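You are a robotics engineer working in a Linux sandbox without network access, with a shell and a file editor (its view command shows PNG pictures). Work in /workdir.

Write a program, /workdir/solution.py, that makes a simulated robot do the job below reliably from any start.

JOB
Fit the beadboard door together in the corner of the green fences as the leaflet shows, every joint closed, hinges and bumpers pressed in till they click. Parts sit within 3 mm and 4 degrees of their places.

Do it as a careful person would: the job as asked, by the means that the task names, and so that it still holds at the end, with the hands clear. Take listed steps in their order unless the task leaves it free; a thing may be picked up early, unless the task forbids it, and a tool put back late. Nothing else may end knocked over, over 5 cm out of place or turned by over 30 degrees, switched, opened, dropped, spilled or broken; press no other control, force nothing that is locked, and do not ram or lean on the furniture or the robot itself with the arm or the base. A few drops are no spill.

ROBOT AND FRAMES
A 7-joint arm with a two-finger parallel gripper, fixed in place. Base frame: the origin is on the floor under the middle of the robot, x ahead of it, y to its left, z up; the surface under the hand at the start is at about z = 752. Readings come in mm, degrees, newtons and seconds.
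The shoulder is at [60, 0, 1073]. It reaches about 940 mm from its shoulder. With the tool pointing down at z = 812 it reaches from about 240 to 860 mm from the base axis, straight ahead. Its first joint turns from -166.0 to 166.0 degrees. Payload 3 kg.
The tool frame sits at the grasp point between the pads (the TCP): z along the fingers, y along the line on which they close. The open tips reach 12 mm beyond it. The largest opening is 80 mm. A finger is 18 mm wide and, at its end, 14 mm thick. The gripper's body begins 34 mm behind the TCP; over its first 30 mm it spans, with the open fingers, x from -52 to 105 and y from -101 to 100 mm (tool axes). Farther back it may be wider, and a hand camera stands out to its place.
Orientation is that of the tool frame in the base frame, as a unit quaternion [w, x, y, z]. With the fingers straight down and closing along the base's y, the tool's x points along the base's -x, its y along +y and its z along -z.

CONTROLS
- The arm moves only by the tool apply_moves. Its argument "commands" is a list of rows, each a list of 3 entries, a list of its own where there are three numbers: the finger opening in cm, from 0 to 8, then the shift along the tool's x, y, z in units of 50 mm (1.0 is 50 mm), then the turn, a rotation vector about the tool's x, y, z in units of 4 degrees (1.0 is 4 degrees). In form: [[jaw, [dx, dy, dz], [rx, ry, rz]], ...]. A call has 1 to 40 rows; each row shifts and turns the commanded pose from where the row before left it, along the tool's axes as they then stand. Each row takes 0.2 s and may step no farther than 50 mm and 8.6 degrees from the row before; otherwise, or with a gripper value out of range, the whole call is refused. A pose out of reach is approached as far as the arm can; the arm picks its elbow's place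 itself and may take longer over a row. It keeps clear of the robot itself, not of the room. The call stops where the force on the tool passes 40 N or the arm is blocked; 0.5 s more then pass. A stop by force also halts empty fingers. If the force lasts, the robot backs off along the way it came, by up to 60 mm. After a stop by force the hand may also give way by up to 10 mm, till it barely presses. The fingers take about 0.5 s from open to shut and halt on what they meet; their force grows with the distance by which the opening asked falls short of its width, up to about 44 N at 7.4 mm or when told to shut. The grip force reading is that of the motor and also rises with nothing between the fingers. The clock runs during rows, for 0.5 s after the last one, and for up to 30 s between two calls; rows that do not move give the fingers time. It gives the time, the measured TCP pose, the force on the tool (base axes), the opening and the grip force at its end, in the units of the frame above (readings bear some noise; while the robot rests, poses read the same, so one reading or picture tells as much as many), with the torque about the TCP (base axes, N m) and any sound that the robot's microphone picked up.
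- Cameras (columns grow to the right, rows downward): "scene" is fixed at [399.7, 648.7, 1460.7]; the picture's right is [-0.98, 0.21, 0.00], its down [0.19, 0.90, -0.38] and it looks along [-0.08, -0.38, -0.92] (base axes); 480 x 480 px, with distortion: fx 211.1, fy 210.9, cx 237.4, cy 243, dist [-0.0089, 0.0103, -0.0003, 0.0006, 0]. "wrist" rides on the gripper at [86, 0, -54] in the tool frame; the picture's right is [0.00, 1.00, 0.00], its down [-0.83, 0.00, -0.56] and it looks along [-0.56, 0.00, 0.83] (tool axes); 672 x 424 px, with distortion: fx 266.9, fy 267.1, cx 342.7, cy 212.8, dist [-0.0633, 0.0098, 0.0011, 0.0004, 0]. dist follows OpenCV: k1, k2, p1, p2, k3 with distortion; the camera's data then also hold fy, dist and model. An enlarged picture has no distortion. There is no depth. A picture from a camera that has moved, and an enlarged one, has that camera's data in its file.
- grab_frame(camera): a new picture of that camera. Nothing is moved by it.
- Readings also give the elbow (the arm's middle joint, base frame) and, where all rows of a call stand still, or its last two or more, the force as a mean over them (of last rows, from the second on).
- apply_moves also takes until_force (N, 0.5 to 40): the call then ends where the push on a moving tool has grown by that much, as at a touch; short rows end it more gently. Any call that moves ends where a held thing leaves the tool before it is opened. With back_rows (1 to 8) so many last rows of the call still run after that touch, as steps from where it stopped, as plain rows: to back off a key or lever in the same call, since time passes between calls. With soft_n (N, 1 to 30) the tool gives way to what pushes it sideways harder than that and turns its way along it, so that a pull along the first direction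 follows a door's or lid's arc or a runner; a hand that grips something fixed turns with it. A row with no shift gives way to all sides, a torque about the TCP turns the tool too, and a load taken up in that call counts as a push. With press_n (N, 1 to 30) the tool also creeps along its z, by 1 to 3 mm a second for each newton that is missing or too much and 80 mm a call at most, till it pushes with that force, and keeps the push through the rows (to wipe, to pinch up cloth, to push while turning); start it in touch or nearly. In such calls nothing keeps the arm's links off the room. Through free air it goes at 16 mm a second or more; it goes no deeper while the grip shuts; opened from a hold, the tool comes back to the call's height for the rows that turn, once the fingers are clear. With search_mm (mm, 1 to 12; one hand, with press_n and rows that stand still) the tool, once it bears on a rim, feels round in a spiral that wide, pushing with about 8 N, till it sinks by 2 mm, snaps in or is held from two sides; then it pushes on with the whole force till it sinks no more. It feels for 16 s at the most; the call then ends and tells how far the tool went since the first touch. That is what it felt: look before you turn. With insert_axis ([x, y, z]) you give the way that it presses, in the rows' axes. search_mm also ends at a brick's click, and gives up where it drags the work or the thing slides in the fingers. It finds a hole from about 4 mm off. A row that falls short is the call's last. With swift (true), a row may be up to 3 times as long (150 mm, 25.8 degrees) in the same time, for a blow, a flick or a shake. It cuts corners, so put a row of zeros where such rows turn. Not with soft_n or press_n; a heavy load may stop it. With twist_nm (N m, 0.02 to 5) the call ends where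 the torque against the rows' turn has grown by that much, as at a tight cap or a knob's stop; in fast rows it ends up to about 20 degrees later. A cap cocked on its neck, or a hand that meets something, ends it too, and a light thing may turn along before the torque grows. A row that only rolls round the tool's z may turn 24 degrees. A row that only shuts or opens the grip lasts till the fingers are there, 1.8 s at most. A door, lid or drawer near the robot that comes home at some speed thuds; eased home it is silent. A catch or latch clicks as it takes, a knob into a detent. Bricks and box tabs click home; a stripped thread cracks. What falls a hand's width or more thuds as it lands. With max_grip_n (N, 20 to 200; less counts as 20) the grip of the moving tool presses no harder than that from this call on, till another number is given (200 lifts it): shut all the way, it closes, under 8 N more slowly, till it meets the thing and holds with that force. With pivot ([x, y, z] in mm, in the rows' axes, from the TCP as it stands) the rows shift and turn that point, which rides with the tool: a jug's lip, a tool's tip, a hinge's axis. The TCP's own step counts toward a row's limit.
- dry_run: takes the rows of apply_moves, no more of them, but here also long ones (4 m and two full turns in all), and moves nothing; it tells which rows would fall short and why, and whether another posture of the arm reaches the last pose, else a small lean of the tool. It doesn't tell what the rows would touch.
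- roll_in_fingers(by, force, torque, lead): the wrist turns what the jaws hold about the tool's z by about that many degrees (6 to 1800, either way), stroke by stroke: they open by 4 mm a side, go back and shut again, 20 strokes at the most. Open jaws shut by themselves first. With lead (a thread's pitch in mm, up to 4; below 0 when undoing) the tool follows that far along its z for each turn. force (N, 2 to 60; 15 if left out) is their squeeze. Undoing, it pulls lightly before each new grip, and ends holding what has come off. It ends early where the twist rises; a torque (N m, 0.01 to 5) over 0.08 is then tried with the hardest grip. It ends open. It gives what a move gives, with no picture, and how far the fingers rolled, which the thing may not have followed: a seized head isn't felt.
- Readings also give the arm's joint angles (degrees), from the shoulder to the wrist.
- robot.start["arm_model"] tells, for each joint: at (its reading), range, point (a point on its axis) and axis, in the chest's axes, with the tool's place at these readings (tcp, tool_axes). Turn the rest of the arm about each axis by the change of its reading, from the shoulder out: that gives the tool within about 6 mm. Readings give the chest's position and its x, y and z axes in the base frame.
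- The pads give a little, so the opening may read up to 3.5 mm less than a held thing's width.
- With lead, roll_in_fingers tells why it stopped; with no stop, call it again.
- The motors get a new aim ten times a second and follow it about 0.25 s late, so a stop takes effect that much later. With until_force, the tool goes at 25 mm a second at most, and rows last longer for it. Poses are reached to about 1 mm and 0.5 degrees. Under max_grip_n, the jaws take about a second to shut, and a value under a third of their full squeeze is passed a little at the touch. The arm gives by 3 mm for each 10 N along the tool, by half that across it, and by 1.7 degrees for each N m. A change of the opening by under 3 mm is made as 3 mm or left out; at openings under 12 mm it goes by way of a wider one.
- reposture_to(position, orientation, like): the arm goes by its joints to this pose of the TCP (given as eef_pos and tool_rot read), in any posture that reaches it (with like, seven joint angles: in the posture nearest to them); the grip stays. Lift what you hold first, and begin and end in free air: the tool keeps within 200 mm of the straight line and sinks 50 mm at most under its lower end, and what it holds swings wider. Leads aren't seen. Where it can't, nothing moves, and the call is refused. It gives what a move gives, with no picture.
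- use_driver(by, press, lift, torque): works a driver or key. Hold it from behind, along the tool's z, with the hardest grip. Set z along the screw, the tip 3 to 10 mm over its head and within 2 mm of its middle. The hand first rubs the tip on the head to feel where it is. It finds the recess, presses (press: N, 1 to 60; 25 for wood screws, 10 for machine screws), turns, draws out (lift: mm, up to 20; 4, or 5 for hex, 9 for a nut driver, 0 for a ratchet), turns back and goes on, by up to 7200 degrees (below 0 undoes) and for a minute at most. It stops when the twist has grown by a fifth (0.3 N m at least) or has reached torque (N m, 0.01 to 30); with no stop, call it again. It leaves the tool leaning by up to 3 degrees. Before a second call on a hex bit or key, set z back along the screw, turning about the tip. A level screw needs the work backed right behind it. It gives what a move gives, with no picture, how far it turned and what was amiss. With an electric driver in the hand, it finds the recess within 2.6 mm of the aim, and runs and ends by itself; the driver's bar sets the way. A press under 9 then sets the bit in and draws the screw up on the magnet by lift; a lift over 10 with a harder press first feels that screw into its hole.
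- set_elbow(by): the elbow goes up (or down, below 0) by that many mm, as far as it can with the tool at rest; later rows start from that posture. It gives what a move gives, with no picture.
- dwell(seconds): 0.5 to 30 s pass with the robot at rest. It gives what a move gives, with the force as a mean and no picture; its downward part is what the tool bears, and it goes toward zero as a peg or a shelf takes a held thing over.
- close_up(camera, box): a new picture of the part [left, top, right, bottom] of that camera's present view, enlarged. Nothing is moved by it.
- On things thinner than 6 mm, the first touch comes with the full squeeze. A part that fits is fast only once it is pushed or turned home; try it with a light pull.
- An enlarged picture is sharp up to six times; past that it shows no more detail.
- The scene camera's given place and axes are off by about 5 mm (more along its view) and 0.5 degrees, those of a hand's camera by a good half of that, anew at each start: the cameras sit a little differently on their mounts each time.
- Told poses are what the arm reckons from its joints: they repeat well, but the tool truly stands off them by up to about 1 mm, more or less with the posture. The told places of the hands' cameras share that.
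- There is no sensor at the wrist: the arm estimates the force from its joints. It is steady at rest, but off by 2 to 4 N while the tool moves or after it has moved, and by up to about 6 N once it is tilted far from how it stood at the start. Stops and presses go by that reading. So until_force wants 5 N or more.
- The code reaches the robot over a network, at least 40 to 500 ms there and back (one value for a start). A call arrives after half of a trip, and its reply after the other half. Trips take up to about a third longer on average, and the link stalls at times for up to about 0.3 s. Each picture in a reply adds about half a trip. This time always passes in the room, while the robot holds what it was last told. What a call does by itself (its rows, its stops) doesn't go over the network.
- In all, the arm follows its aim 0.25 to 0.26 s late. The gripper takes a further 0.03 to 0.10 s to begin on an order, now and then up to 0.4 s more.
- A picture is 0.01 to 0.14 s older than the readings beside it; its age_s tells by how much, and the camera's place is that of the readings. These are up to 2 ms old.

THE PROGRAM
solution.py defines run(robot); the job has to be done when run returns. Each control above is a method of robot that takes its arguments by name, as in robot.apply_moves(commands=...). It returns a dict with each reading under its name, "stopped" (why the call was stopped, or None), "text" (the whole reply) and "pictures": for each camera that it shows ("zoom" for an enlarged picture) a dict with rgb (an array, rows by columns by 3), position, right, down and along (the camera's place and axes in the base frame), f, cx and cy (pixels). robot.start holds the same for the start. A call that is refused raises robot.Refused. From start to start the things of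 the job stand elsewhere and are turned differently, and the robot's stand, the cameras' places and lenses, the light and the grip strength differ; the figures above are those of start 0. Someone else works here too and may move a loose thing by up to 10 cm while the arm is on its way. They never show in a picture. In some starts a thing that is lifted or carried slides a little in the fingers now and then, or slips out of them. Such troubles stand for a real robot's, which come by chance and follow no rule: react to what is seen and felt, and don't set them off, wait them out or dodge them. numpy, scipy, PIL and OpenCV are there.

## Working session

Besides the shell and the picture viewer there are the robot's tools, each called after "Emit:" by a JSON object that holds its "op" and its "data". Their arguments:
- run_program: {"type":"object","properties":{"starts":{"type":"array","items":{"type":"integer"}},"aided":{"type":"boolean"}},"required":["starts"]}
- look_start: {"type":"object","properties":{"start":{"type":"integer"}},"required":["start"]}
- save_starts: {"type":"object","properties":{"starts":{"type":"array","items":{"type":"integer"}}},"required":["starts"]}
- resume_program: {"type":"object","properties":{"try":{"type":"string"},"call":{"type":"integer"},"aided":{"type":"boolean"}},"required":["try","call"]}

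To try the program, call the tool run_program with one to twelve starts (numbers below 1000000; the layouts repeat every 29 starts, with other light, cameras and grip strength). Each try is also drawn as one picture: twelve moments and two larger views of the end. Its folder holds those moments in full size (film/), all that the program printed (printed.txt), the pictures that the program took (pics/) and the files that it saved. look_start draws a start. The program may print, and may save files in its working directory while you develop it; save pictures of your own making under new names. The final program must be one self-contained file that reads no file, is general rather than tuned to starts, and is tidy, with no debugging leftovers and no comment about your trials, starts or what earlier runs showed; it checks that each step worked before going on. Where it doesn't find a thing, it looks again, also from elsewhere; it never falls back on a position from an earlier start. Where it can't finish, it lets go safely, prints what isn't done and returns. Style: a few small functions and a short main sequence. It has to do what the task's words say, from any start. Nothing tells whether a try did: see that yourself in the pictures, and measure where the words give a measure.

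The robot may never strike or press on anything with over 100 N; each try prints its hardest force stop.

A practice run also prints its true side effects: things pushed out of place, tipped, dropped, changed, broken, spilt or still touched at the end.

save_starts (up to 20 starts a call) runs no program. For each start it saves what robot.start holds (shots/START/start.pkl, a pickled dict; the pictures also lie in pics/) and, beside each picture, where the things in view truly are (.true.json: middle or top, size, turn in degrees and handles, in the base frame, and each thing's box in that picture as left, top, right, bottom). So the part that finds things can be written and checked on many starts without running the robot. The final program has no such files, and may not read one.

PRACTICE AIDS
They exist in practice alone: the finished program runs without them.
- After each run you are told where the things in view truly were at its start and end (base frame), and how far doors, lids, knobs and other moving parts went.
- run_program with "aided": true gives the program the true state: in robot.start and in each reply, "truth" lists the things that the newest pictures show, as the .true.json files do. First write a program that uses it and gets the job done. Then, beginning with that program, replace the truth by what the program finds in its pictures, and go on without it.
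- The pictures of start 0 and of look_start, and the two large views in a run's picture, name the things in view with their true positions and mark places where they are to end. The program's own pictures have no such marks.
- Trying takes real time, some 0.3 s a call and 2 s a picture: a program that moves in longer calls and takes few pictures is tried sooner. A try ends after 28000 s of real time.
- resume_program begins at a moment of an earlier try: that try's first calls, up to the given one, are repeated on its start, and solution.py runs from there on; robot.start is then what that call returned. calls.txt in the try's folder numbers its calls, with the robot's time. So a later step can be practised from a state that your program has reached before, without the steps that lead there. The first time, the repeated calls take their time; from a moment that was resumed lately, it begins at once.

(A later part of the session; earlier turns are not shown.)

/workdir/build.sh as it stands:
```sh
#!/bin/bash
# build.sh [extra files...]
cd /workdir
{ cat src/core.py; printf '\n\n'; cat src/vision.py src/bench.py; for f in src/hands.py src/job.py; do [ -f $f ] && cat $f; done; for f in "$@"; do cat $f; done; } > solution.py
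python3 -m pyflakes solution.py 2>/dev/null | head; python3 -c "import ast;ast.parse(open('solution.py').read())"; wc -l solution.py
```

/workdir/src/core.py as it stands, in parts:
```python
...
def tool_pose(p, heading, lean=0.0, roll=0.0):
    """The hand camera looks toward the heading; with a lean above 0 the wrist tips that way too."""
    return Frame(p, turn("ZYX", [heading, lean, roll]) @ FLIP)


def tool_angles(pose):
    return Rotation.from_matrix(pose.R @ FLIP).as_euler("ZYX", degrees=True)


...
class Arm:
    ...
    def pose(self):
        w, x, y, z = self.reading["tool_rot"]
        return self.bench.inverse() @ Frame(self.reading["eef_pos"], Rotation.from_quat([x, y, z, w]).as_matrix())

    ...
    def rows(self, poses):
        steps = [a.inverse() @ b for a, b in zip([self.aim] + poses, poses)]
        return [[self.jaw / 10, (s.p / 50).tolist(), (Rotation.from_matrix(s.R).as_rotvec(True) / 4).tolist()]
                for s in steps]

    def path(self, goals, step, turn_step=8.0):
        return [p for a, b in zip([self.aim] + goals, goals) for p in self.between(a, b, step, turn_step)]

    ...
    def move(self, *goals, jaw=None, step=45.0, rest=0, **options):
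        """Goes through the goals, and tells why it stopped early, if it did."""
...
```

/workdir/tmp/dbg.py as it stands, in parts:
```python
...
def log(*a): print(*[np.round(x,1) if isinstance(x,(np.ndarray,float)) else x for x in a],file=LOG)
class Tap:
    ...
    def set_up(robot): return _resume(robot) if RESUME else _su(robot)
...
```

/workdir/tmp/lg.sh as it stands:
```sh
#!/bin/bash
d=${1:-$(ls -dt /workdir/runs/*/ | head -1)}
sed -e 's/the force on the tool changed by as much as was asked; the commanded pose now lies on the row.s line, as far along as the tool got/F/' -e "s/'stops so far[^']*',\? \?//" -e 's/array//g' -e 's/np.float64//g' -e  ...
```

Emit:
{"op": "run_program", "data": {"starts": [0,1,3,4,5,6,8,10], "aided": true}}

```text
start 0: the program ran to its end; ended at 103 s after 139 calls; force stops 0; side effects: none; picture: runs/022_start0/film.png
truly, at the start (base frame, mm): hinge stile middle [286.0, 387.0, 749.0], turned -45.0 degrees; closing stile middle [625.0, 96.0, 749.0], turned 138.0 degrees; door rail middle [195.0, 455.0, 749.0], turned -44.0 degrees; door rail middle [659.0, -7.0, 749.0], turned 131.0 degrees; beadboard slat middle [175.0, 625.0, 746.0], turned -148.0 degrees; beadboard slat middle [725.0, -64.0, 746.0], turned -40.0 degrees; beadboard slat middle [332.0, 691.0, 746.0], turned 140.0 degrees; beadboard slat middle [-7.0, 600.0, 746.0], turned -44.0 degrees; press-in hinge middle [826.0, -149.0, 758.0], turned -141.0 degrees; press-in hinge middle [837.0, 89.0, 758.0], turned -154.0 degrees; door bumper middle [795.0, -215.0, 746.0], turned 113.0 degrees; door leaflet middle [690.0, 557.0, 873.0], turned -56.0 degrees
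truly, at the end (base frame, mm): hinge stile middle [286.0, 387.0, 749.0], turned -45.0 degrees; closing stile middle [625.0, 96.0, 749.0], turned 138.0 degrees; door rail middle [195.0, 455.0, 749.0], turned -44.0 degrees; door rail middle [659.0, -7.0, 749.0], turned 131.0 degrees; beadboard slat middle [175.0, 625.0, 746.0], turned -148.0 degrees; beadboard slat middle [725.0, -64.0, 746.0], turned -40.0 degrees; beadboard slat middle [332.0, 691.0, 746.0], turned 140.0 degrees; beadboard slat middle [-7.0, 600.0, 746.0], turned -44.0 degrees; press-in hinge middle [826.0, -149.0, 758.0], turned -141.0 degrees; press-in hinge middle [837.0, 89.0, 758.0], turned -154.0 degrees; door bumper middle [897.0, 18.0, 746.0], turned 2.0 degrees; door bumper middle [795.0, -215.0, 746.0], turned 113.0 degrees; bumper holder middle [741.0, -147.0, 748.0], turned 45.0 degrees; carpenter pencil middle [1107.0, 242.0, 744.0], turned -30.0 degrees
answer
Refused: row 2 steps farther than a row can; nothing moved

start 1: the program ran to its end; ended at 337 s after 219 calls; force stops 0; side effects: none; picture: runs/022_start1/film.png
truly, at the start (base frame, mm): hinge stile middle [200.0, 544.0, 749.0], turned -41.0 degrees; closing stile middle [552.0, 192.0, 749.0], turned 136.0 degrees; door rail middle [114.0, 576.0, 749.0], turned -45.0 degrees; door rail middle [796.0, 308.0, 749.0], turned 30.0 degrees; beadboard slat middle [37.0, 655.0, 746.0], turned -43.0 degrees; beadboard slat middle [576.0, 92.0, 746.0], turned -51.0 degrees; beadboard slat middle [323.0, 805.0, 746.0], turned 62.0 degrees; beadboard slat middle [-91.0, 687.0, 746.0], turned 104.0 degrees; press-in hinge middle [765.0, 44.0, 758.0], turned 157.0 degrees; press-in hinge middle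 [722.0, -74.0, 758.0], turned -104.0 degrees; door bumper middle [525.0, 242.0, 746.0], turned -134.0 degrees; door bumper middle [752.0, 184.0, 746.0], turned -112.0 degrees; bumper holder middle [635.0, -41.0, 748.0], turned 45.0 degrees
truly, at the end (base frame, mm): hinge stile middle [291.0, 466.0, 761.0], turned -45.0 degrees; closing stile middle [552.0, 192.0, 749.0], turned 136.0 degrees; door rail middle [444.0, 459.0, 761.0], turned -135.0 degrees; door rail middle [796.0, 308.0, 749.0], turned 30.0 degrees; beadboard slat middle [356.0, 401.0, 765.0], turned -45.0 degrees; beadboard slat middle [326.0, 432.0, 765.0], turned 135.0 degrees; beadboard slat middle [323.0, 805.0, 746.0], turned 62.0 degrees; beadboard slat middle [-91.0, 687.0, 746.0], turned 104.0 degrees; press-in hinge middle [765.0, 44.0, 758.0], turned 157.0 degrees; press-in hinge middle [722.0, -74.0, 758.0], turned -104.0 degrees; door bumper middle [525.0, 242.0, 746.0], turned -134.0 degrees; door bumper middle [752.0, 184.0, 746.0], turned -112.0 degrees; door leaflet middle [625.0, 630.0, 873.0], turned -34.0 degrees
ble(f"the {shape.name} could not be picked up")
<run_path>.Trouble: the slat could not be picked up

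start 3: the program ran to its end; ended at 632 s after 366 calls; force stops 0; side effects: none; picture: runs/022_start3/film.png
truly, at the start (base frame, mm): hinge stile middle [266.0, 522.0, 749.0], turned -42.0 degrees; closing stile middle [578.0, 188.0, 749.0], turned 138.0 degrees; door rail middle [174.0, 561.0, 749.0], turned -38.0 degrees; door rail middle [611.0, 92.0, 749.0], turned 131.0 degrees; beadboard slat middle [127.0, 627.0, 746.0], turned -47.0 degrees; beadboard slat middle [809.0, -48.0, 746.0], turned 127.0 degrees; beadboard slat middle [300.0, 729.0, 746.0], turned -133.0 degrees; beadboard slat middle [69.0, 714.0, 746.0], turned 117.0 degrees; press-in hinge middle [784.0, 237.0, 758.0], turned 82.0 degrees; press-in hinge middle [778.0, 91.0, 758.0], turned 120.0 degrees; door bumper middle [672.0, 56.0, 746.0], turned -89.0 degrees; door bumper middle [632.0, -18.0, 746.0], turned -135.0 degrees
truly, at the end (base frame, mm): hinge stile middle [362.0, 466.0, 761.0], turned -45.0 degrees; closing stile middle [578.0, 188.0, 749.0], turned 138.0 degrees; door rail middle [514.0, 459.0, 761.0], turned -135.0 degrees; door rail middle [611.0, 92.0, 749.0], turned 131.0 degrees; beadboard slat middle [396.0, 432.0, 765.0], turned 135.0 degrees; beadboard slat middle [426.0, 402.0, 765.0], turned -45.0 degrees; beadboard slat middle [335.0, 616.0, 757.0], turned -172.0 degrees; beadboard slat middle [457.0, 371.0, 765.0], turned -45.0 degrees; press-in hinge middle [784.0, 237.0, 758.0], turned 82.0 degrees; press-in hinge middle [778.0, 91.0, 758.0], turned 120.0 degrees; door bumper middle [672.0, 56.0, 746.0], turned -89.0 degrees; door bumper middle [632.0, -18.0, 746.0], turned -135.0 degrees; door leaflet middle [697.0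, 569.0, 873.0], turned -48.0 degrees
ble(f"the {shape.name} could not be picked up")
<run_path>.Trouble: the slat could not be picked up

start 4: the program ran to its end; ended at 98 s after 147 calls; force stops 0; side effects: none; picture: runs/022_start4/film.png
truly, at the start (base frame, mm): hinge stile middle [256.0, 433.0, 749.0], turned -44.0 degrees; closing stile middle [605.0, 126.0, 749.0], turned 135.0 degrees; door rail middle [183.0, 471.0, 749.0], turned -49.0 degrees; door rail middle [643.0, 15.0, 749.0], turned 137.0 degrees; beadboard slat middle [117.0, 554.0, 746.0], turned -63.0 degrees; beadboard slat middle [796.0, -61.0, 746.0], turned -135.0 degrees; beadboard slat middle [275.0, 687.0, 746.0], turned -174.0 degrees; beadboard slat middle [92.0, 733.0, 746.0], turned 156.0 degrees; press-in hinge middle [880.0, 183.0, 758.0], turned -66.0 degrees; press-in hinge middle [787.0, 123.0, 758.0], turned 18.0 degrees; door bumper middle [766.0, -154.0, 746.0], turned 45.0 degrees; door bumper middle [631.0, -120.0, 746.0], turned 10.0 degrees; bumper holder middle [706.0, -112.0, 748.0], turned 45.0 degrees
truly, at the end (base frame, mm): hinge stile middle [256.0, 433.0, 749.0], turned -44.0 degrees; closing stile middle [605.0, 126.0, 749.0], turned 135.0 degrees; door rail middle [183.0, 471.0, 749.0], turned -49.0 degrees; door rail middle [643.0, 15.0, 749.0], turned 137.0 degrees; beadboard slat middle [117.0, 554.0, 746.0], turned -63.0 degrees; beadboard slat middle [796.0, -61.0, 746.0], turned -135.0 degrees; beadboard slat middle [275.0, 687.0, 746.0], turned -174.0 degrees; beadboard slat middle [92.0, 733.0, 746.0], turned 156.0 degrees; press-in hinge middle [880.0, 183.0, 758.0], turned -66.0 degrees; press-in hinge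 middle [787.0, 123.0, 758.0], turned 18.0 degrees; door bumper middle [631.0, -120.0, 746.0], turned 10.0 degrees; bumper holder middle [706.0, -112.0, 748.0], turned 45.0 degrees; carpenter pencil middle [1071.0, 277.0, 744.0], turned -30.0 degrees
answer
Refused: row 2 steps farther than a row can; nothing moved

start 5: the program ran to its end; ended at 616 s after 402 calls; force stops 0; side effects: none; picture: runs/022_start5/film.png
truly, at the start (base frame, mm): hinge stile middle [211.0, 560.0, 749.0], turned -47.0 degrees; closing stile middle [592.0, 267.0, 749.0], turned 139.0 degrees; door rail middle [145.0, 617.0, 749.0], turned -45.0 degrees; door rail middle [596.0, 148.0, 749.0], turned 136.0 degrees; beadboard slat middle [82.0, 669.0, 746.0], turned -44.0 degrees; beadboard slat middle [644.0, 73.0, 746.0], turned -50.0 degrees; beadboard slat middle [288.0, 815.0, 746.0], turned 144.0 degrees; beadboard slat middle [-8.0, 735.0, 746.0], turned -38.0 degrees; press-in hinge middle [727.0, -63.0, 758.0], turned -161.0 degrees; press-in hinge middle [845.0, 184.0, 758.0], turned -29.0 degrees; door bumper middle [476.0, 129.0, 746.0], turned -68.0 degrees; door bumper middle [686.0, 258.0, 746.0], turned 133.0 degrees
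truly, at the end (base frame, mm): hinge stile middle [326.0, 501.0, 761.0], turned -45.0 degrees; closing stile middle [592.0, 267.0, 749.0], turned 139.0 degrees; door rail middle [479.0, 494.0, 761.0], turned -135.0 degrees; door rail middle [596.0, 148.0, 749.0], turned 136.0 degrees; beadboard slat middle [391.0, 437.0, 765.0], turned -45.0 degrees; beadboard slat middle [361.0, 467.0, 765.0], turned 135.0 degrees; beadboard slat middle [451.0, 346.0, 763.0], turned 135.0 degrees; beadboard slat middle [421.0, 407.0, 765.0], turned -45.0 degrees; press-in hinge middle [727.0, -63.0, 758.0], turned -161.0 degrees; press-in hinge middle [845.0, 184.0, 758.0], turned -29.0 degrees; door bumper middle [476.0, 129.0, 746.0], turned -68.0 degrees; door bumper middle [686.0, 258.0, 746.0], turned 133.0 degrees
ble(f"the {shape.name} could not be picked up")
<run_path>.Trouble: the slat could not be picked up

start 6: the program ran to its end; ended at 361 s after 274 calls; force stops 0; side effects: none; picture: runs/022_start6/film.png
truly, at the start (base frame, mm): hinge stile middle [202.0, 595.0, 749.0], turned -38.0 degrees; closing stile middle [659.0, 350.0, 749.0], turned -43.0 degrees; door rail middle [440.0, 621.0, 749.0], turned -139.0 degrees; door rail middle [483.0, 156.0, 749.0], turned 127.0 degrees; beadboard slat middle [35.0, 610.0, 746.0], turned 141.0 degrees; beadboard slat middle [586.0, 61.0, 746.0], turned -65.0 degrees; beadboard slat middle [152.0, 825.0, 746.0], turned -79.0 degrees; beadboard slat middle [-58.0, 709.0, 746.0], turned 122.0 degrees; press-in hinge middle [745.0, -19.0, 758.0], turned -85.0 degrees; press-in hinge middle [818.0, 167.0, 758.0], turned 143.0 degrees; door bumper middle [730.0, 165.0, 746.0], turned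 -44.0 degrees; door bumper middle [738.0, 117.0, 746.0], turned -55.0 degrees
truly, at the end (base frame, mm): hinge stile middle [291.0, 466.0, 761.0], turned -45.0 degrees; closing stile middle [659.0, 350.0, 749.0], turned -43.0 degrees; door rail middle [440.0, 621.0, 749.0], turned -139.0 degrees; door rail middle [444.0, 459.0, 761.0], turned -135.0 degrees; beadboard slat middle [356.0, 401.0, 765.0], turned 135.0 degrees; beadboard slat middle [325.0, 432.0, 765.0], turned 135.0 degrees; beadboard slat middle [152.0, 825.0, 746.0], turned -79.0 degrees; beadboard slat middle [-58.0, 709.0, 746.0], turned 122.0 degrees; press-in hinge middle [745.0, -19.0, 758.0], turned -85.0 degrees; press-in hinge middle [818.0, 167.0, 758.0], turned 143.0 degrees; door leaflet middle [573.0, 721.0, 873.0], turned -43.0 degrees
ble(f"the {shape.name} could not be picked up")
<run_path>.Trouble: the slat could not be picked up

start 8: the program ran to its end; ended at 955 s after 596 calls; force stops 0; side effects: none; picture: runs/022_start8/film.png
truly, at the start (base frame, mm): hinge stile middle [308.0, 480.0, 749.0], turned -46.0 degrees; closing stile middle [668.0, 186.0, 749.0], turned -46.0 degrees; door rail middle [191.0, 516.0, 749.0], turned -58.0 degrees; door rail middle [683.0, 66.0, 749.0], turned 139.0 degrees; beadboard slat middle [468.0, 723.0, 746.0], turned 78.0 degrees; beadboard slat middle [728.0, 2.0, 746.0], turned -48.0 degrees; beadboard slat middle [236.0, 677.0, 746.0], turned 52.0 degrees; beadboard slat middle [64.0, 632.0, 746.0], turned -61.0 degrees; press-in hinge middle [880.0, -19.0, 758.0], turned -71.0 degrees; press-in hinge middle [888.0, 212.0, 758.0], turned 70.0 degrees; door bumper middle [562.0, 5.0, 746.0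], turned -134.0 degrees; door bumper middle [753.0, -142.0, 746.0], turned 51.0 degrees
truly, at the end (base frame, mm): hinge stile middle [396.0, 429.0, 761.0], turned -45.0 degrees; closing stile middle [558.0, 269.0, 761.0], turned 135.0 degrees; door rail middle [550.0, 423.0, 761.0], turned -135.0 degrees; door rail middle [405.0, 277.0, 761.0], turned 45.0 degrees; beadboard slat middle [522.0, 305.0, 765.0], turned -45.0 degrees; beadboard slat middle [462.0, 366.0, 765.0], turned 135.0 degrees; beadboard slat middle [432.0, 396.0, 765.0], turned -45.0 degrees; beadboard slat middle [492.0, 335.0, 765.0], turned 135.0 degrees; press-in hinge middle [446.0, 485.0, 801.0], turned -45.0 degrees; press-in hinge middle [340.0, 379.0, 801.0], turned -45.0 degrees; door bumper middle [646.0, 340.0, 771.0], turned -60.0 degrees; door leaflet middle [825.0, 569.0, 873.0], turned -39.0 degrees; bumper holder middle [741.0, -76.0, 748.0], turned 45.0 degrees

start 10: the program ran to its end; ended at 614 s after 444 calls; force stops 0; side effects: bead hinge1 is still touched; picture: runs/022_start10/film.png
truly, at the start (base frame, mm): hinge stile middle [281.0, 404.0, 749.0], turned -46.0 degrees; closing stile middle [648.0, 100.0, 749.0], turned 130.0 degrees; door rail middle [227.0, 475.0, 749.0], turned -50.0 degrees; door rail middle [743.0, 58.0, 749.0], turned 128.0 degrees; beadboard slat middle [364.0, 610.0, 746.0], turned 68.0 degrees; beadboard slat middle [887.0, 4.0, 746.0], turned -121.0 degrees; beadboard slat middle [178.0, 691.0, 746.0], turned -106.0 degrees; beadboard slat middle [101.0, 522.0, 746.0], turned 151.0 degrees; press-in hinge middle [870.0, 174.0, 758.0], turned 106.0 degrees; press-in hinge middle [638.0, -60.0,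 758.0], turned 159.0 degrees; door bumper middle [781.0, -75.0, 746.0], turned -122.0 degrees; door bumper middle [820.0, -84.0, 746.0], turned 7.0 degrees; bumper holder middle [741.0, -147.0, 748.0], turned 45.0 degrees
truly, at the end (base frame, mm): hinge stile middle [397.0, 360.0, 761.0], turned -45.0 degrees; closing stile middle [557.0, 200.0, 761.0], turned 135.0 degrees; door rail middle [550.0, 353.0, 761.0], turned -135.0 degrees; door rail middle [405.0, 207.0, 761.0], turned 45.0 degrees; beadboard slat middle [432.0, 326.0, 765.0], turned 135.0 degrees; press-in hinge middle [867.0, 175.0, 758.0], turned 159.0 degrees; press-in hinge middle [447.0, 416.0, 801.0], turned -45.0 degrees; carpenter pencil middle [1107.0, 242.0, 744.0], turned -30.0 degrees; door leaflet middle [723.0, 476.0, 873.0], turned -50.0 degrees; bumper holder middle [741.0, -147.0, 748.0], turned 45.0 degrees
o way to carry the {bench.held.shape.name}")
<run_path>.Trouble: there is no way to carry the hinge
```

```bash
cd /workdir; cat > tmp/odd.sh <<'E'
#!/bin/bash
# unusual lines of the logs
for d in /workdir/runs/$1*; do echo "# $(basename $d) clicks $(grep -c 'clicked True' $d/log.txt) $(tail -1 $d/log.txt)"; /workdir/tmp/lg.sh $d | awk '/^==/{h=$0} /STOP|NOT|FAILED|dry_run|False|Trouble|Error|thud|drag|short None|NOTE/{if(h){print h;h=""}; print}' | cut -c1-${2:-170} | uniq | head -${3:-14}; done
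E
chmod +x tmp/odd.sh; tmp/odd.sh 022
```

```text
# 022_start0 clicks 0 cpu 16.2
 dry_run no [-295. -230.6 313.8] [-49.2 26. -0. ] 3
 dry_run no [-295. -230.6 313.8] [-49.2 26. -0. ] 5
 dry_run no [-295. -230.6 313.8] [-49.2 26. -0. ] 3
 dry_run no [-295. -230.6 313.8] [-49.2 26. -0. ] 5
 dry_run no [-295. -230.6 313.8] [-49.2 26. -0. ] 3
 dry_run no [-295. -230.6 313.8] [-49.2 26. -0. ] 5
 dry_run no [-295. -230.6 313.8] [-49.2 26. -0. ] 3
 dry_run no [-295. -230.6 313.8] [-49.2 26. -0. ] 5
 dry_run no [-295. -230.6 313.8] [-49.2 26. -0. ] 3
 dry_run no [-295. -230.6 313.8] [-49.2 26. -0. ] 5
 dry_run no [-295. -230.6 313.8] [-49.2 26. -0. ] 3
 dry_run no [-295. -230.6 313.8] [-49.2 26. -0. ] 5
 dry_run no [-295. -230.6 313.8] [-49.2 26. -0. ] 3
 dry_run no [-295. -230.6 313.8] [-49.2 26. -0. ] 5
# 022_start1 clicks 0 cpu 24.5
== hinge stile n 82 t 104.8
 dry_run no [ -92. -139.2 22.9] [93.6 0. 0. ] 4
 dry_run no [ -92. -139.2 22.9] [93.6 0. 0. ] 6
 dry_run no [ -92. -139.2 22.9] [93.6 0. 0. ] 4
 dry_run no [ -92. -139.2 22.9] [93.6 0. 0. ] 6
 dry_run no [ -92. -139.2 22.9] [93.6 0. 0. ] 4
 dry_run no [ -92. -139.2 22.9] [93.6 0. 0. ] 6
 dry_run no [ -92. -139.2 22.9] [93.6 0. 0. ] 4
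 dry_run no [ -92. -139.2 22.9] [93.6 0. 0. ] 6
 dry_run no [ -92. -139.2 22.9] [93.6 0. 0. ] 4
 dry_run no [ -92. -139.2 22.9] [93.6 0. 0. ] 6
 dry_run no [ -92. -139.2 22.9] [93.6 0. 0. ] 4
 dry_run no [ -92. -139.2 22.9] [93.6 0. 0. ] 6
 dry_run no [ -92. -139.2 22.9] [93.6 0. 0. ] 4
# 022_start10 clicks 1 cpu 22.4
== second rail n 264 t 418.4
 dry_run no [ 127.1 -285. 185.8] [-103.9 26. 0. ] 3
 dry_run no [ 127.1 -285. 185.8] [-103.9 26. 0. ] 5
 dry_run no [ 127.1 -285. 185.8] [-103.9 26. 0. ] 3
 dry_run no [ 127.1 -285. 185.8] [-103.9 26. 0. ] 5
 dry_run no [ 127.1 -285. 185.8] [-103.9 26. 0. ] 3
 dry_run no [ 127.1 -285. 185.8] [-103.9 26. 0. ] 5
 dry_run no [ 127.1 -285. 185.8] [-103.9 26. 0. ] 3
 dry_run no [ 127.1 -285. 185.8] [-103.9 26. 0. ] 5
 dry_run no [ 127.1 -285. 185.8] [-103.9 26. 0. ] 3
 dry_run no [ 127.1 -285. 185.8] [-103.9 26. 0. ] 5
 dry_run no [ 127.1 -285. 185.8] [-103.9 26. 0. ] 3
 dry_run no [ 127.1 -285. 185.8] [-103.9 26. 0. ] 5
 dry_run no [ 127.1 -285. 185.8] [-103.9 26. 0. ] 3
# 022_start3 clicks 0 cpu 38.8
== hinge stile n 78 t 111.0
 dry_run no [ -80. -158.1 22.9] [93.3 0. 0. ] 4
 dry_run no [ -80. -158.1 22.9] [93.3 0. 0. ] 6
 dry_run no [ -80. -158.1 22.9] [93.3 0. 0. ] 4
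 dry_run no [ -80. -158.1 22.9] [93.3 0. 0. ] 6
 dry_run no [ -80. -158.1 22.9] [93.3 0. 0. ] 4
 dry_run no [ -80. -158.1 22.9] [93.3 0. 0. ] 6
 dry_run no [ -80. -158.1 22.9] [93.3 0. 0. ] 4
 dry_run no [ -80. -158.1 22.9] [93.3 0. 0. ] 6
 dry_run no [ -80. -158.1 22.9] [93.3 0. 0. ] 4
 dry_run no [ -80. -158.1 22.9] [93.3 0. 0. ] 6
 dry_run no [ -80. -158.1 22.9] [93.3 0. 0. ] 4
 dry_run no [ -80. -158.1 22.9] [93.3 0. 0. ] 6
 dry_run no [ -80. -158.1 22.9] [93.3 0. 0. ] 4
# 022_start4 clicks 0 cpu 16.5
 dry_run no [-292.5 -228.3 313.8] [-45.6 26. -0. ] 3
 dry_run no [-292.5 -228.3 313.8] [-45.6 26. -0. ] 5
 dry_run no [-292.5 -228.3 313.8] [-45.6 26. -0. ] 3
 dry_run no [-292.5 -228.3 313.8] [-45.6 26. -0. ] 5
 dry_run no [-292.5 -228.3 313.8] [-45.6 26. -0. ] 3
 dry_run no [-292.5 -228.3 313.8] [-45.6 26. -0. ] 5
 dry_run no [-292.5 -228.3 313.8] [-45.6 26. -0. ] 3
 dry_run no [-292.5 -228.3 313.8] [-45.6 26. -0. ] 5
 dry_run no [-292.5 -228.3 313.8] [-45.6 26. -0. ] 3
 dry_run no [-292.5 -228.3 313.8] [-45.6 26. -0. ] 5
 dry_run no [-292.5 -228.3 313.8] [-45.6 26. -0. ] 3
 dry_run no [-292.5 -228.3 313.8] [-45.6 26. -0. ] 5
 dry_run no [-292.5 -228.3 313.8] [-45.6 26. -0. ] 3
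 dry_run no [-292.5 -228.3 313.8] [-45.6 26. -0. ] 5
# 022_start5 clicks 0 cpu 42.9
== hinge stile n 81 t 101.4
 dry_run no [ -96. -170.2 22.9] [88. 0. 0.] 4
 dry_run no [ -96. -170.2 22.9] [88. 0. 0.] 6
 dry_run no [ -96. -170.2 22.9] [88. 0. 0.] 4
 dry_run no [ -96. -170.2 22.9] [88. 0. 0.] 6
 dry_run no [ -96. -170.2 22.9] [88. 0. 0.] 4
 dry_run no [ -96. -170.2 22.9] [88. 0. 0.] 6
 dry_run no [ -96. -170.2 22.9] [88. 0. 0.] 4
 dry_run no [ -96. -170.2 22.9] [88. 0. 0.] 6
 dry_run no [ -96. -170.2 22.9] [88. 0. 0.] 4
 dry_run no [ -96. -170.2 22.9] [88. 0. 0.] 6
 dry_run no [ -96. -170.2 22.9] [88. 0. 0.] 4
 dry_run no [ -96. -170.2 22.9] [88. 0. 0.] 6
 dry_run no [ -96. -170.2 22.9] [88. 0. 0.] 4
# 022_start6 clicks 0 cpu 28.4
== hinge stile n 83 t 104.5
 dry_run no [-126.8 -101.3 22.9] [96.7 0. 0. ] 4
 dry_run no [-126.8 -101.3 22.9] [96.7 0. 0. ] 6
 dry_run no [-126.8 -101.3 22.9] [96.7 0. 0. ] 4
 dry_run no [-126.8 -101.3 22.9] [96.7 0. 0. ] 6
 dry_run no [-126.8 -101.3 22.9] [96.7 0. 0. ] 4
 dry_run no [-126.8 -101.3 22.9] [96.7 0. 0. ] 6
 dry_run no [-126.8 -101.3 22.9] [96.7 0. 0. ] 4
 dry_run no [-126.8 -101.3 22.9] [96.7 0. 0. ] 6
 dry_run no [-126.8 -101.3 22.9] [96.7 0. 0. ] 4
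 dry_run no [-126.8 -101.3 22.9] [96.7 0. 0. ] 6
 dry_run no [-126.8 -101.3 22.9] [96.7 0. 0. ] 4
 dry_run no [-126.8 -101.3 22.9] [96.7 0. 0. ] 6
 dry_run no [-126.8 -101.3 22.9] [96.7 0. 0. ] 4
# 022_start8 clicks 4 cpu 29.3
 dry_run no [-294.6 -230.2 313.8] [-48.6 26. -0. ] 3
== first rail n 111 t 143.2
 dry_run no [-177.4 -216.5 22.9] [77.4 0. 0. ] 4
 dry_run no [-177.4 -216.5 22.9] [77.4 0. 0. ] 6
 dry_run no [-177.4 -216.5 22.9] [77.4 0. 0. ] 4
 dry_run no [-177.4 -216.5 22.9] [77.4 0. 0. ] 6
 dry_run no [-177.4 -216.5 22.9] [77.4 0. 0. ] 4
 dry_run no [-177.4 -216.5 22.9] [77.4 0. 0. ] 6
 dry_run no [-177.4 -216.5 22.9] [77.4 0. 0. ] 4
 dry_run no [-177.4 -216.5 22.9] [77.4 0. 0. ] 6
 dry_run no [-177.4 -216.5 22.9] [77.4 0. 0. ] 4
 dry_run no [-177.4 -216.5 22.9] [77.4 0. 0. ] 6
 dry_run no [-177.4 -216.5 22.9] [77.4 0. 0. ] 4
 dry_run no [-177.4 -216.5 22.9] [77.4 0. 0. ] 6
```

```bash
cd /workdir; for s in 1 3 5 6 10; do echo "# $s"; tmp/lg.sh runs/022_start$s | grep -v dry_run | awk '/^==/{h=$0} /STOP|NOT|FAILED|False|Trouble|Error|thud|drag|short None|NOTE/{if(h){print h;h=""}; print}' | cut -c1-130 | uniq | head -9; done
cat > tmp/main_x.py <<'E'
RESUME=('022_start1',82)
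def run(robot):
    robot=Tap(robot); b=set_up(robot); arm=b.arm
    log(arm.reading.get('joint angles'),arm.reading.get('elbow'),arm.pose.p,tool_angles(arm.pose))
    g=tool_pose((-92,-139,49),93.6)
    for goals in ([g],):
        r=robot.dry_run(commands=arm.rows(arm.path(goals,400,60))); log(r.keys(),r['text'])
        P=arm.path(goals,60,15); r=robot.dry_run(commands=arm.rows(P)); log(len(P),r['text'])
    for p in arm.path([g],45):
        arm.move(p); log(arm.reading['joint angles'],arm.pose.p-p.p,tool_angles(p).round())
    log(arm.reading['text'])
E
./build.sh tmp/dbg.py tmp/main_x.py; sed -n 78,84p runs/022_start1/calls.txt
```

```text
# 1
== slat 3 n 219 t 336.9
 travel FAILED [-388. -226.7 40.9] [-120.7 0. 0. ] from [ 126.2 -183. 192.6]
 travel FAILED [-388. -226.7 40.9] [59.3 0. 0. ] from [ 126.2 -183. 192.6]
 travel FAILED [-398.2 -243.9 42.3] [-120.7 -10. 0. ] from [ 126.2 -183. 192.6]
 travel FAILED [-398.2 -243.9 42.3] [59.3 10. -0. ] from [ 126.2 -183. 192.6]
 travel FAILED [-388. -226.7 40.9] [-120.7 0. 0. ] from [ 126.2 -183. 192.6]
 raise Trouble(f"the {shape.name} could not be picked up")
<run_path>.Trouble: the slat could not be picked up
# 3
== hinge stile n 78 t 111.0
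 travel FAILED [ -80. -158.1 48.9] [93.3 0. 0. ] from [629.2 16.2 313.8]
== slat 1 n 177 t 245.0
!!STOP stopped in row 10: the held thing left the tool; the commanded pose is now the measured one n 186 t 260.9 p [-63.3 -63.1 70
 travel FAILED [ 95.7 -150. 59.4] [90. 0. 0.] from [-63.3 -63.1 70.6]
== slat 3 n 250 t 393.3
!!STOP stopped in row 7: the held thing left the tool; the commanded pose is now the measured one n 259 t 408.8 p [-248.7 -159. 56
 travel FAILED [ 180.9 -150. 59.4] [90. 0. 0.] from [-248.7 -159. 56. ]
== slat 4 n 294 t 475.9
# 5
== hinge stile n 81 t 101.4
 travel FAILED [ -96. -170.2 48.9] [88. 0. 0.] from [631.2 14.9 313.8]
== slat 4 n 268 t 399.9
 NOT there slat score 0.44 (225.7 -150.6 18.5 y0.3) was (223.5 -150.0 18.5 y0.0) T(225.0 -151.8 22.5 y180 t15)
 NOT there slat score 0.55 (225.8 -151.8 18.5 y0.2) was (225.3 -151.9 18.5 y0.2) T(225.0 -151.8 22.5 y180 t15)
 NOT there slat score 0.57 (223.0 -151.8 18.5 y0.1) was (225.3 -151.9 18.5 y0.2) T(225.0 -151.8 22.5 y180 t15)
 NOT there slat score 0.55 (225.8 -151.5 18.5 y0.2) was (225.4 -152.1 18.5 y0.2) T(225.0 -151.8 22.5 y180 t15)
 NOT there slat score 0.56 (222.9 -151.6 18.5 y0.1) was (225.2 -152.0 18.5 y0.2) T(225.0 -151.8 22.5 y180 t15)
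 NOT there slat score 0.58 (223.1 -151.8 18.5 y0.0) was (225.2 -152.1 18.5 y0.2) T(225.0 -151.8 22.5 y180 t15)
# 6
== hinge stile n 83 t 104.5
 travel FAILED [-126.8 -101.3 48.9] [96.7 0. 0. ] from [629.6 15.7 313.7]
!!STOP the pose was not reached n 124 t 122.5 p [ 59.1 -36.7 329. ] a [-94.7 7.6 -0. ] F [-0.8 1.4 1.9] w 68.0
== slat 2 n 244 t 299.8
 travel FAILED [-391.7 -204.4 40.9] [-103.3 0. 0. ] from [ 88.1 -182.3 192.5]
 travel FAILED [-391.7 -204.4 40.9] [76.7 0. 0. ] from [ 88.1 -182.3 192.5]
== slat 3 n 274 t 360.3
 travel FAILED [-391.7 -204.4 40.9] [-103.3 0. 0. ] from [ 126.1 -183.1 192.5]
 travel FAILED [-391.7 -204.4 40.9] [76.7 0. 0. ] from [ 126.1 -183.1 192.5]
# 10
== second rail n 264 t 418.4
 travel FAILED [ 127.1 -285. 185.8] [-103.9 26. 0. ] from [ 140.1 -272.4 53.2]
 travel FAILED [ 117.7 -322.9 178.3] [-103.9 30. 0. ] from [ 140.1 -272.4 53.2]
 travel FAILED [ 108.7 -359.2 163.5] [-103.9 34. 0. ] from [ 140.1 -272.4 53.2]
== hinge n 418 t 593.0
 travel FAILED [ 187. -130. 73.4] [ 0. -15. 0.] from [485.3 77.4 21.7]
 raise Trouble(f"there is no way to carry the {bench.held.shape.name}")
<run_path>.Trouble: there is no way to carry the hinge
1289 solution.py
78 102.1 s dry_run
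79 104.8 s apply_moves
80 105.0 s grab_frame
81 106.6 s close_up
82 107.0 s close_up
83 107.4 s dry_run
84 107.6 s dry_run
```

Emit:
{"op": "resume_program", "data": {"try": "022_start1", "call": 82}}

```text
start 1: the program ran to its end; ended at 128 s after 22 calls; force stops 0; side effects: none; picture: runs/023_start1/film.png
truly, at the start (base frame, mm): hinge stile middle [200.0, 544.0, 749.0], turned -41.0 degrees; closing stile middle [552.0, 192.0, 749.0], turned 136.0 degrees; door rail middle [114.0, 576.0, 749.0], turned -45.0 degrees; door rail middle [796.0, 308.0, 749.0], turned 30.0 degrees; beadboard slat middle [37.0, 655.0, 746.0], turned -43.0 degrees; beadboard slat middle [576.0, 92.0, 746.0], turned -51.0 degrees; beadboard slat middle [323.0, 805.0, 746.0], turned 62.0 degrees; beadboard slat middle [-91.0, 687.0, 746.0], turned 104.0 degrees; press-in hinge middle [765.0, 44.0, 758.0], turned 157.0 degrees; press-in hinge middle [722.0, -74.0, 758.0], turned -104.0 degrees; door bumper middle [525.0, 242.0, 746.0], turned -134.0 degrees; door bumper middle [752.0, 184.0, 746.0], turned -112.0 degrees; bumper holder middle [635.0, -41.0, 748.0], turned 45.0 degrees
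truly, at the end (base frame, mm): hinge stile middle [200.0, 544.0, 749.0], turned -41.0 degrees; closing stile middle [552.0, 192.0, 749.0], turned 136.0 degrees; door rail middle [114.0, 576.0, 749.0], turned -45.0 degrees; door rail middle [796.0, 308.0, 749.0], turned 30.0 degrees; beadboard slat middle [37.0, 655.0, 746.0], turned -43.0 degrees; beadboard slat middle [576.0, 92.0, 746.0], turned -51.0 degrees; beadboard slat middle [323.0, 805.0, 746.0], turned 62.0 degrees; beadboard slat middle [-91.0, 687.0, 746.0], turned 104.0 degrees; door bumper middle [525.0, 242.0, 746.0], turned -134.0 degrees; door bumper middle [752.0, 184.0, 746.0], turned -112.0 degrees; door leaflet middle [625.0, 630.0, 873.0], turned -34.0 degrees
```

```bash
cd /workdir; d=$(ls -dt runs/*/ | head -1); cat $d/log.txt | cut -c1-700
```

```text
[148.5, -43.6, -123.8, 85.8, -48.9, 46.7, -154.6] [310.1, -72.9, 1269.7] [629.8  16.  314. ] [-1.243e+02  2.600e+01  1.000e-01]
dict_keys(['stopped', 'text', 'would fall short', 'pictures']) would fall short: row 2, 3 (row 2: joint 1 at its end (1 is at the shoulder); short by 256.0 mm and 45.0 degrees; another posture of the arm reaches the last pose)
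15 would fall short: row 6, 7, 8, 9, 10, 11, 12, 13, 14, 15 (row 6: joint 1 at its end (1 is at the shoulder); short by 48.0 mm and 8.0 degrees; another posture of the arm reaches the last pose)
[152.9, -41.5, -125.9, 88.1, -51.2, 47.9, -141.6] [-0.5 -0.5  0.8] [-131.   25.    0.]
[155.2, -43.0, -123.2, 88.9, -57.4, 53.1, -127.7] [ 0.5 -0.8 -0.2] [-139.   23.    0.]
[157.6, -45.2, -120.0, 89.1, -62.4, 58.8, -114.9] [0.4 0.1 0.5] [-146.   22.    0.]
[160.7, -46.9, -118.2, 89.3, -65.0, 64.1, -103.6] [ 0.3 -0.1  0.1] [-153.   21.    0.]
[163.6, -49.1, -116.2, 89.4, -66.6, 69.0, -92.6] [-0.4 -0.4 -0.1] [-160.   19.    0.]
[163.7, -57.6, -107.1, 88.6, -74.6, 78.7, -81.1] [-0.4  0.6  0.7] [-167.   18.    0.]
[163.7, -75.7, -90.6, 89.0, -91.4, 95.6, -68.9] [ 0.6 -1.8  0.8] [-174.   17.    0.]
!!STOP the pose was not reached n 92 t 116.7 p [334.9  60.1 221.3] a [-174.1   16.6   -0.3] F [-0.4 -1.3 -0.3] w 80.0
   joints [163.6, -75.7, -90.6, 89.1, -91.3, 95.5, -69.0] goal [293.8  58.7 208. ]
[163.6, -75.7, -90.6, 89.1, -91.3, 95.5, -69.0] [41.1  1.4 13.3] [179.  16.   0.]
!!STOP the pose was not reached n 93 t 117.6 p [333.6  60.2 220.2] a [-174.1   16.6   -0.3] F [-0.5 -1.5 -0.5] w 80.0
   joints [163.7, -76.9, -89.7, 89.2, -92.4, 96.4, -68.9] goal [254.1  52.8 194.7]
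[163.7, -76.9, -89.7, 89.2, -92.4, 96.4, -68.9] [79.5  7.4 25.4] [172.  14.   0.]
!!STOP the pose was not reached n 94 t 118.5 p [332.8  59.4 220.3] a [-174.7   16.6   -0.3] F [-0.4 -1.1 -0.9] w 80.0
   joints [163.7, -76.8, -89.7, 89.3, -92.3, 96.5, -68.3] goal [215.4  44.5 181.5]
[163.7, -76.8, -89.7, 89.3, -92.3, 96.5, -68.3] [117.3  14.8  38.8] [165.  13.   0.]
!!STOP the pose was not reached n 95 t 119.4 p [331.9  58.5 219.8] a [-175.2   16.7   -0.2] F [-0.5 -0.9 -0.2] w 80.0
   joints [163.7, -74.8, -91.4, 89.4, -90.3, 95.0, -67.6] goal [177.9  34.1 168.2]
[163.7, -74.8, -91.4, 89.4, -90.3, 95.0, -67.6] [154.   24.4  51.5] [158.  12.   0.]
!!STOP the pose was not reached n 96 t 120.3 p [330.   57.6 218.8] a [-175.7   16.3   -0.7] F [-0.5 -1.1 -0.6] w 80.0
   joints [163.5, -75.0, -91.3, 89.8, -90.2, 94.7, -66.8] goal [141.6  21.6 155. ]
[163.5, -75.0, -91.3, 89.8, -90.2, 94.7, -66.8] [188.4  36.   63.8] [150.  10.   0.]
!!STOP the pose was not reached n 97 t 121.3 p [327.5  57.1 218.7] a [-176.2   16.3   -0.7] F [-0.2 -0.9 -0.7] w 80.0
   joints [163.6, -74.9, -91.3, 90.0, -90.1, 94.9, -66.0] goal [106.7   7.2 141.7]
[163.6, -74.9, -91.3, 90.0, -90.1, 94.9, -66.0] [220.9  49.9  76.9] [143.   9.   0.]
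!!STOP the pose was not reached n 98 t 122.2 p [325.6  56.3 217.4] a [-176.7   16.3   -0.7] F [ 0.4 -0.8 -0.2] w 80.0
   joints [163.7, -74.9, -91.4, 90.1, -90.0, 94.9, -65.3] goal [ 73.2  -9.1 128.5]
[163.7, -74.9, -91.4, 90.1, -90.0, 94.9, -65.3] [252.4  65.5  88.9] [136.   8.   0.]
!!STOP the pose was not reached n 99 t 123.1 p [322.3  53.6 215.8] a [-178.    16.1   -0.6] F [ 0.8 -0.8 -1. ] w 80.0
   joints [163.7, -74.9, -91.4, 90.5, -89.5, 95.3, -63.7] goal [ 41.3 -27.2 115.2]
[163.7, -74.9, -91.4, 90.5, -89.5, 95.3, -63.7] [281.   80.7 100.5] [129.   6.   0.]
!!STOP the pose was not reached n 100 t 124.0 p [318.   52.1 213.8] a [-179.3   15.8   -0.8] F [ 0.1 -1.6 -0.9] w 80.0
   joints [163.7, -75.0, -91.4, 90.9, -89.3, 95.2, -61.9] goal [ 11.1 -46.8 102. ]
[163.7, -75.0, -91.4, 90.9, -89.3, 95.2, -61.9] [306.9  98.9 111.8] [122.   5.   0.]
!!STOP the pose was not reached n 101 t 124.9 p [312.9  48.2 211.7] a [178.5  15.5  -1.2] F [ 0.1 -0.8 -1.3] w 80.0
   joints [163.5, -73.9, -92.3, 91.9, -87.8, 94.3, -59.1] goal [-17.5 -68.   88.7]
[163.5, -73.9, -92.3, 91.9, -87.8, 94.3, -59.1] [330.4 116.2 122.9] [115.   4.   0.]
!!STOP the pose was not reached n 102 t 125.8 p [305.3  44.  208. ] a [176.6  15.2  -0.8] F [-0.5 -1.3  0.2] w 80.0
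   joints [163.7, -75.0, -91.6, 92.4, -88.0, 95.6, -56.5] goal [-44.2 -90.5  75.5]
[163.7, -75.0, -91.6, 92.4, -88.0, 95.6, -56.5] [349.4 134.5 132.5] [108.   3.   0.]
!!STOP the pose was not reached n 103 t 126.7 p [296.4  40.2 204.8] a [174.4  14.7  -1.1] F [-0.3 -0.6 -1. ] w 80.0
   joints [163.6, -75.0, -91.7, 93.5, -87.5, 95.5, -53.3] goal [ -69.  -114.2   62.2]
[163.6, -75.0, -91.7, 93.5, -87.5, 95.5, -53.3] [365.4 154.4 142.5] [101.   1.   0.]
!!STOP the pose was not reached n 104 t 127.6 p [282.7  32.6 199. ] a [171.   14.1  -1. ] F [ 0.1 -0.4 -0.5] w 80.0
   joints [163.7, -75.1, -91.7, 95.0, -86.4, 95.7, -48.2] goal [ -92. -139.   49.]
[163.7, -75.1, -91.7, 95.0, -86.4, 95.7, -48.2] [374.7 171.6 150. ] [94.  0.  0.]
time_s: 127.6
eef_pos: [587.1, 399.1, 939.2]
tool_rot: [0.048, 0.884, -0.45, 0.113]
contact_force: [-0.2, -0.4, -0.5]
ft_torque: [0.08, -0.16, -0.21]
gripper_width: 80.0
grip_force: 0.1
joint angles: [163.7, -75.1, -91.7, 95.0, -86.4, 95.7, -48.2]
elbow: [377.0, -7.1, 1152.0]
out of reach, approached as far as the arm can: row 1 (row 1: joint 1 at its end (1 is at the shoulder); short by 21.0 mm and 3.0 degrees)
joints allow a turn about the tool's z of: [160.0, -160.0]
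chest position: [-0.1, 0.1, 1072.9]
chest axes: [[1.0, 0.0, 0.0], [0.0, 1.0, 0.0], [0.0, 0.0, 1.0]]
```

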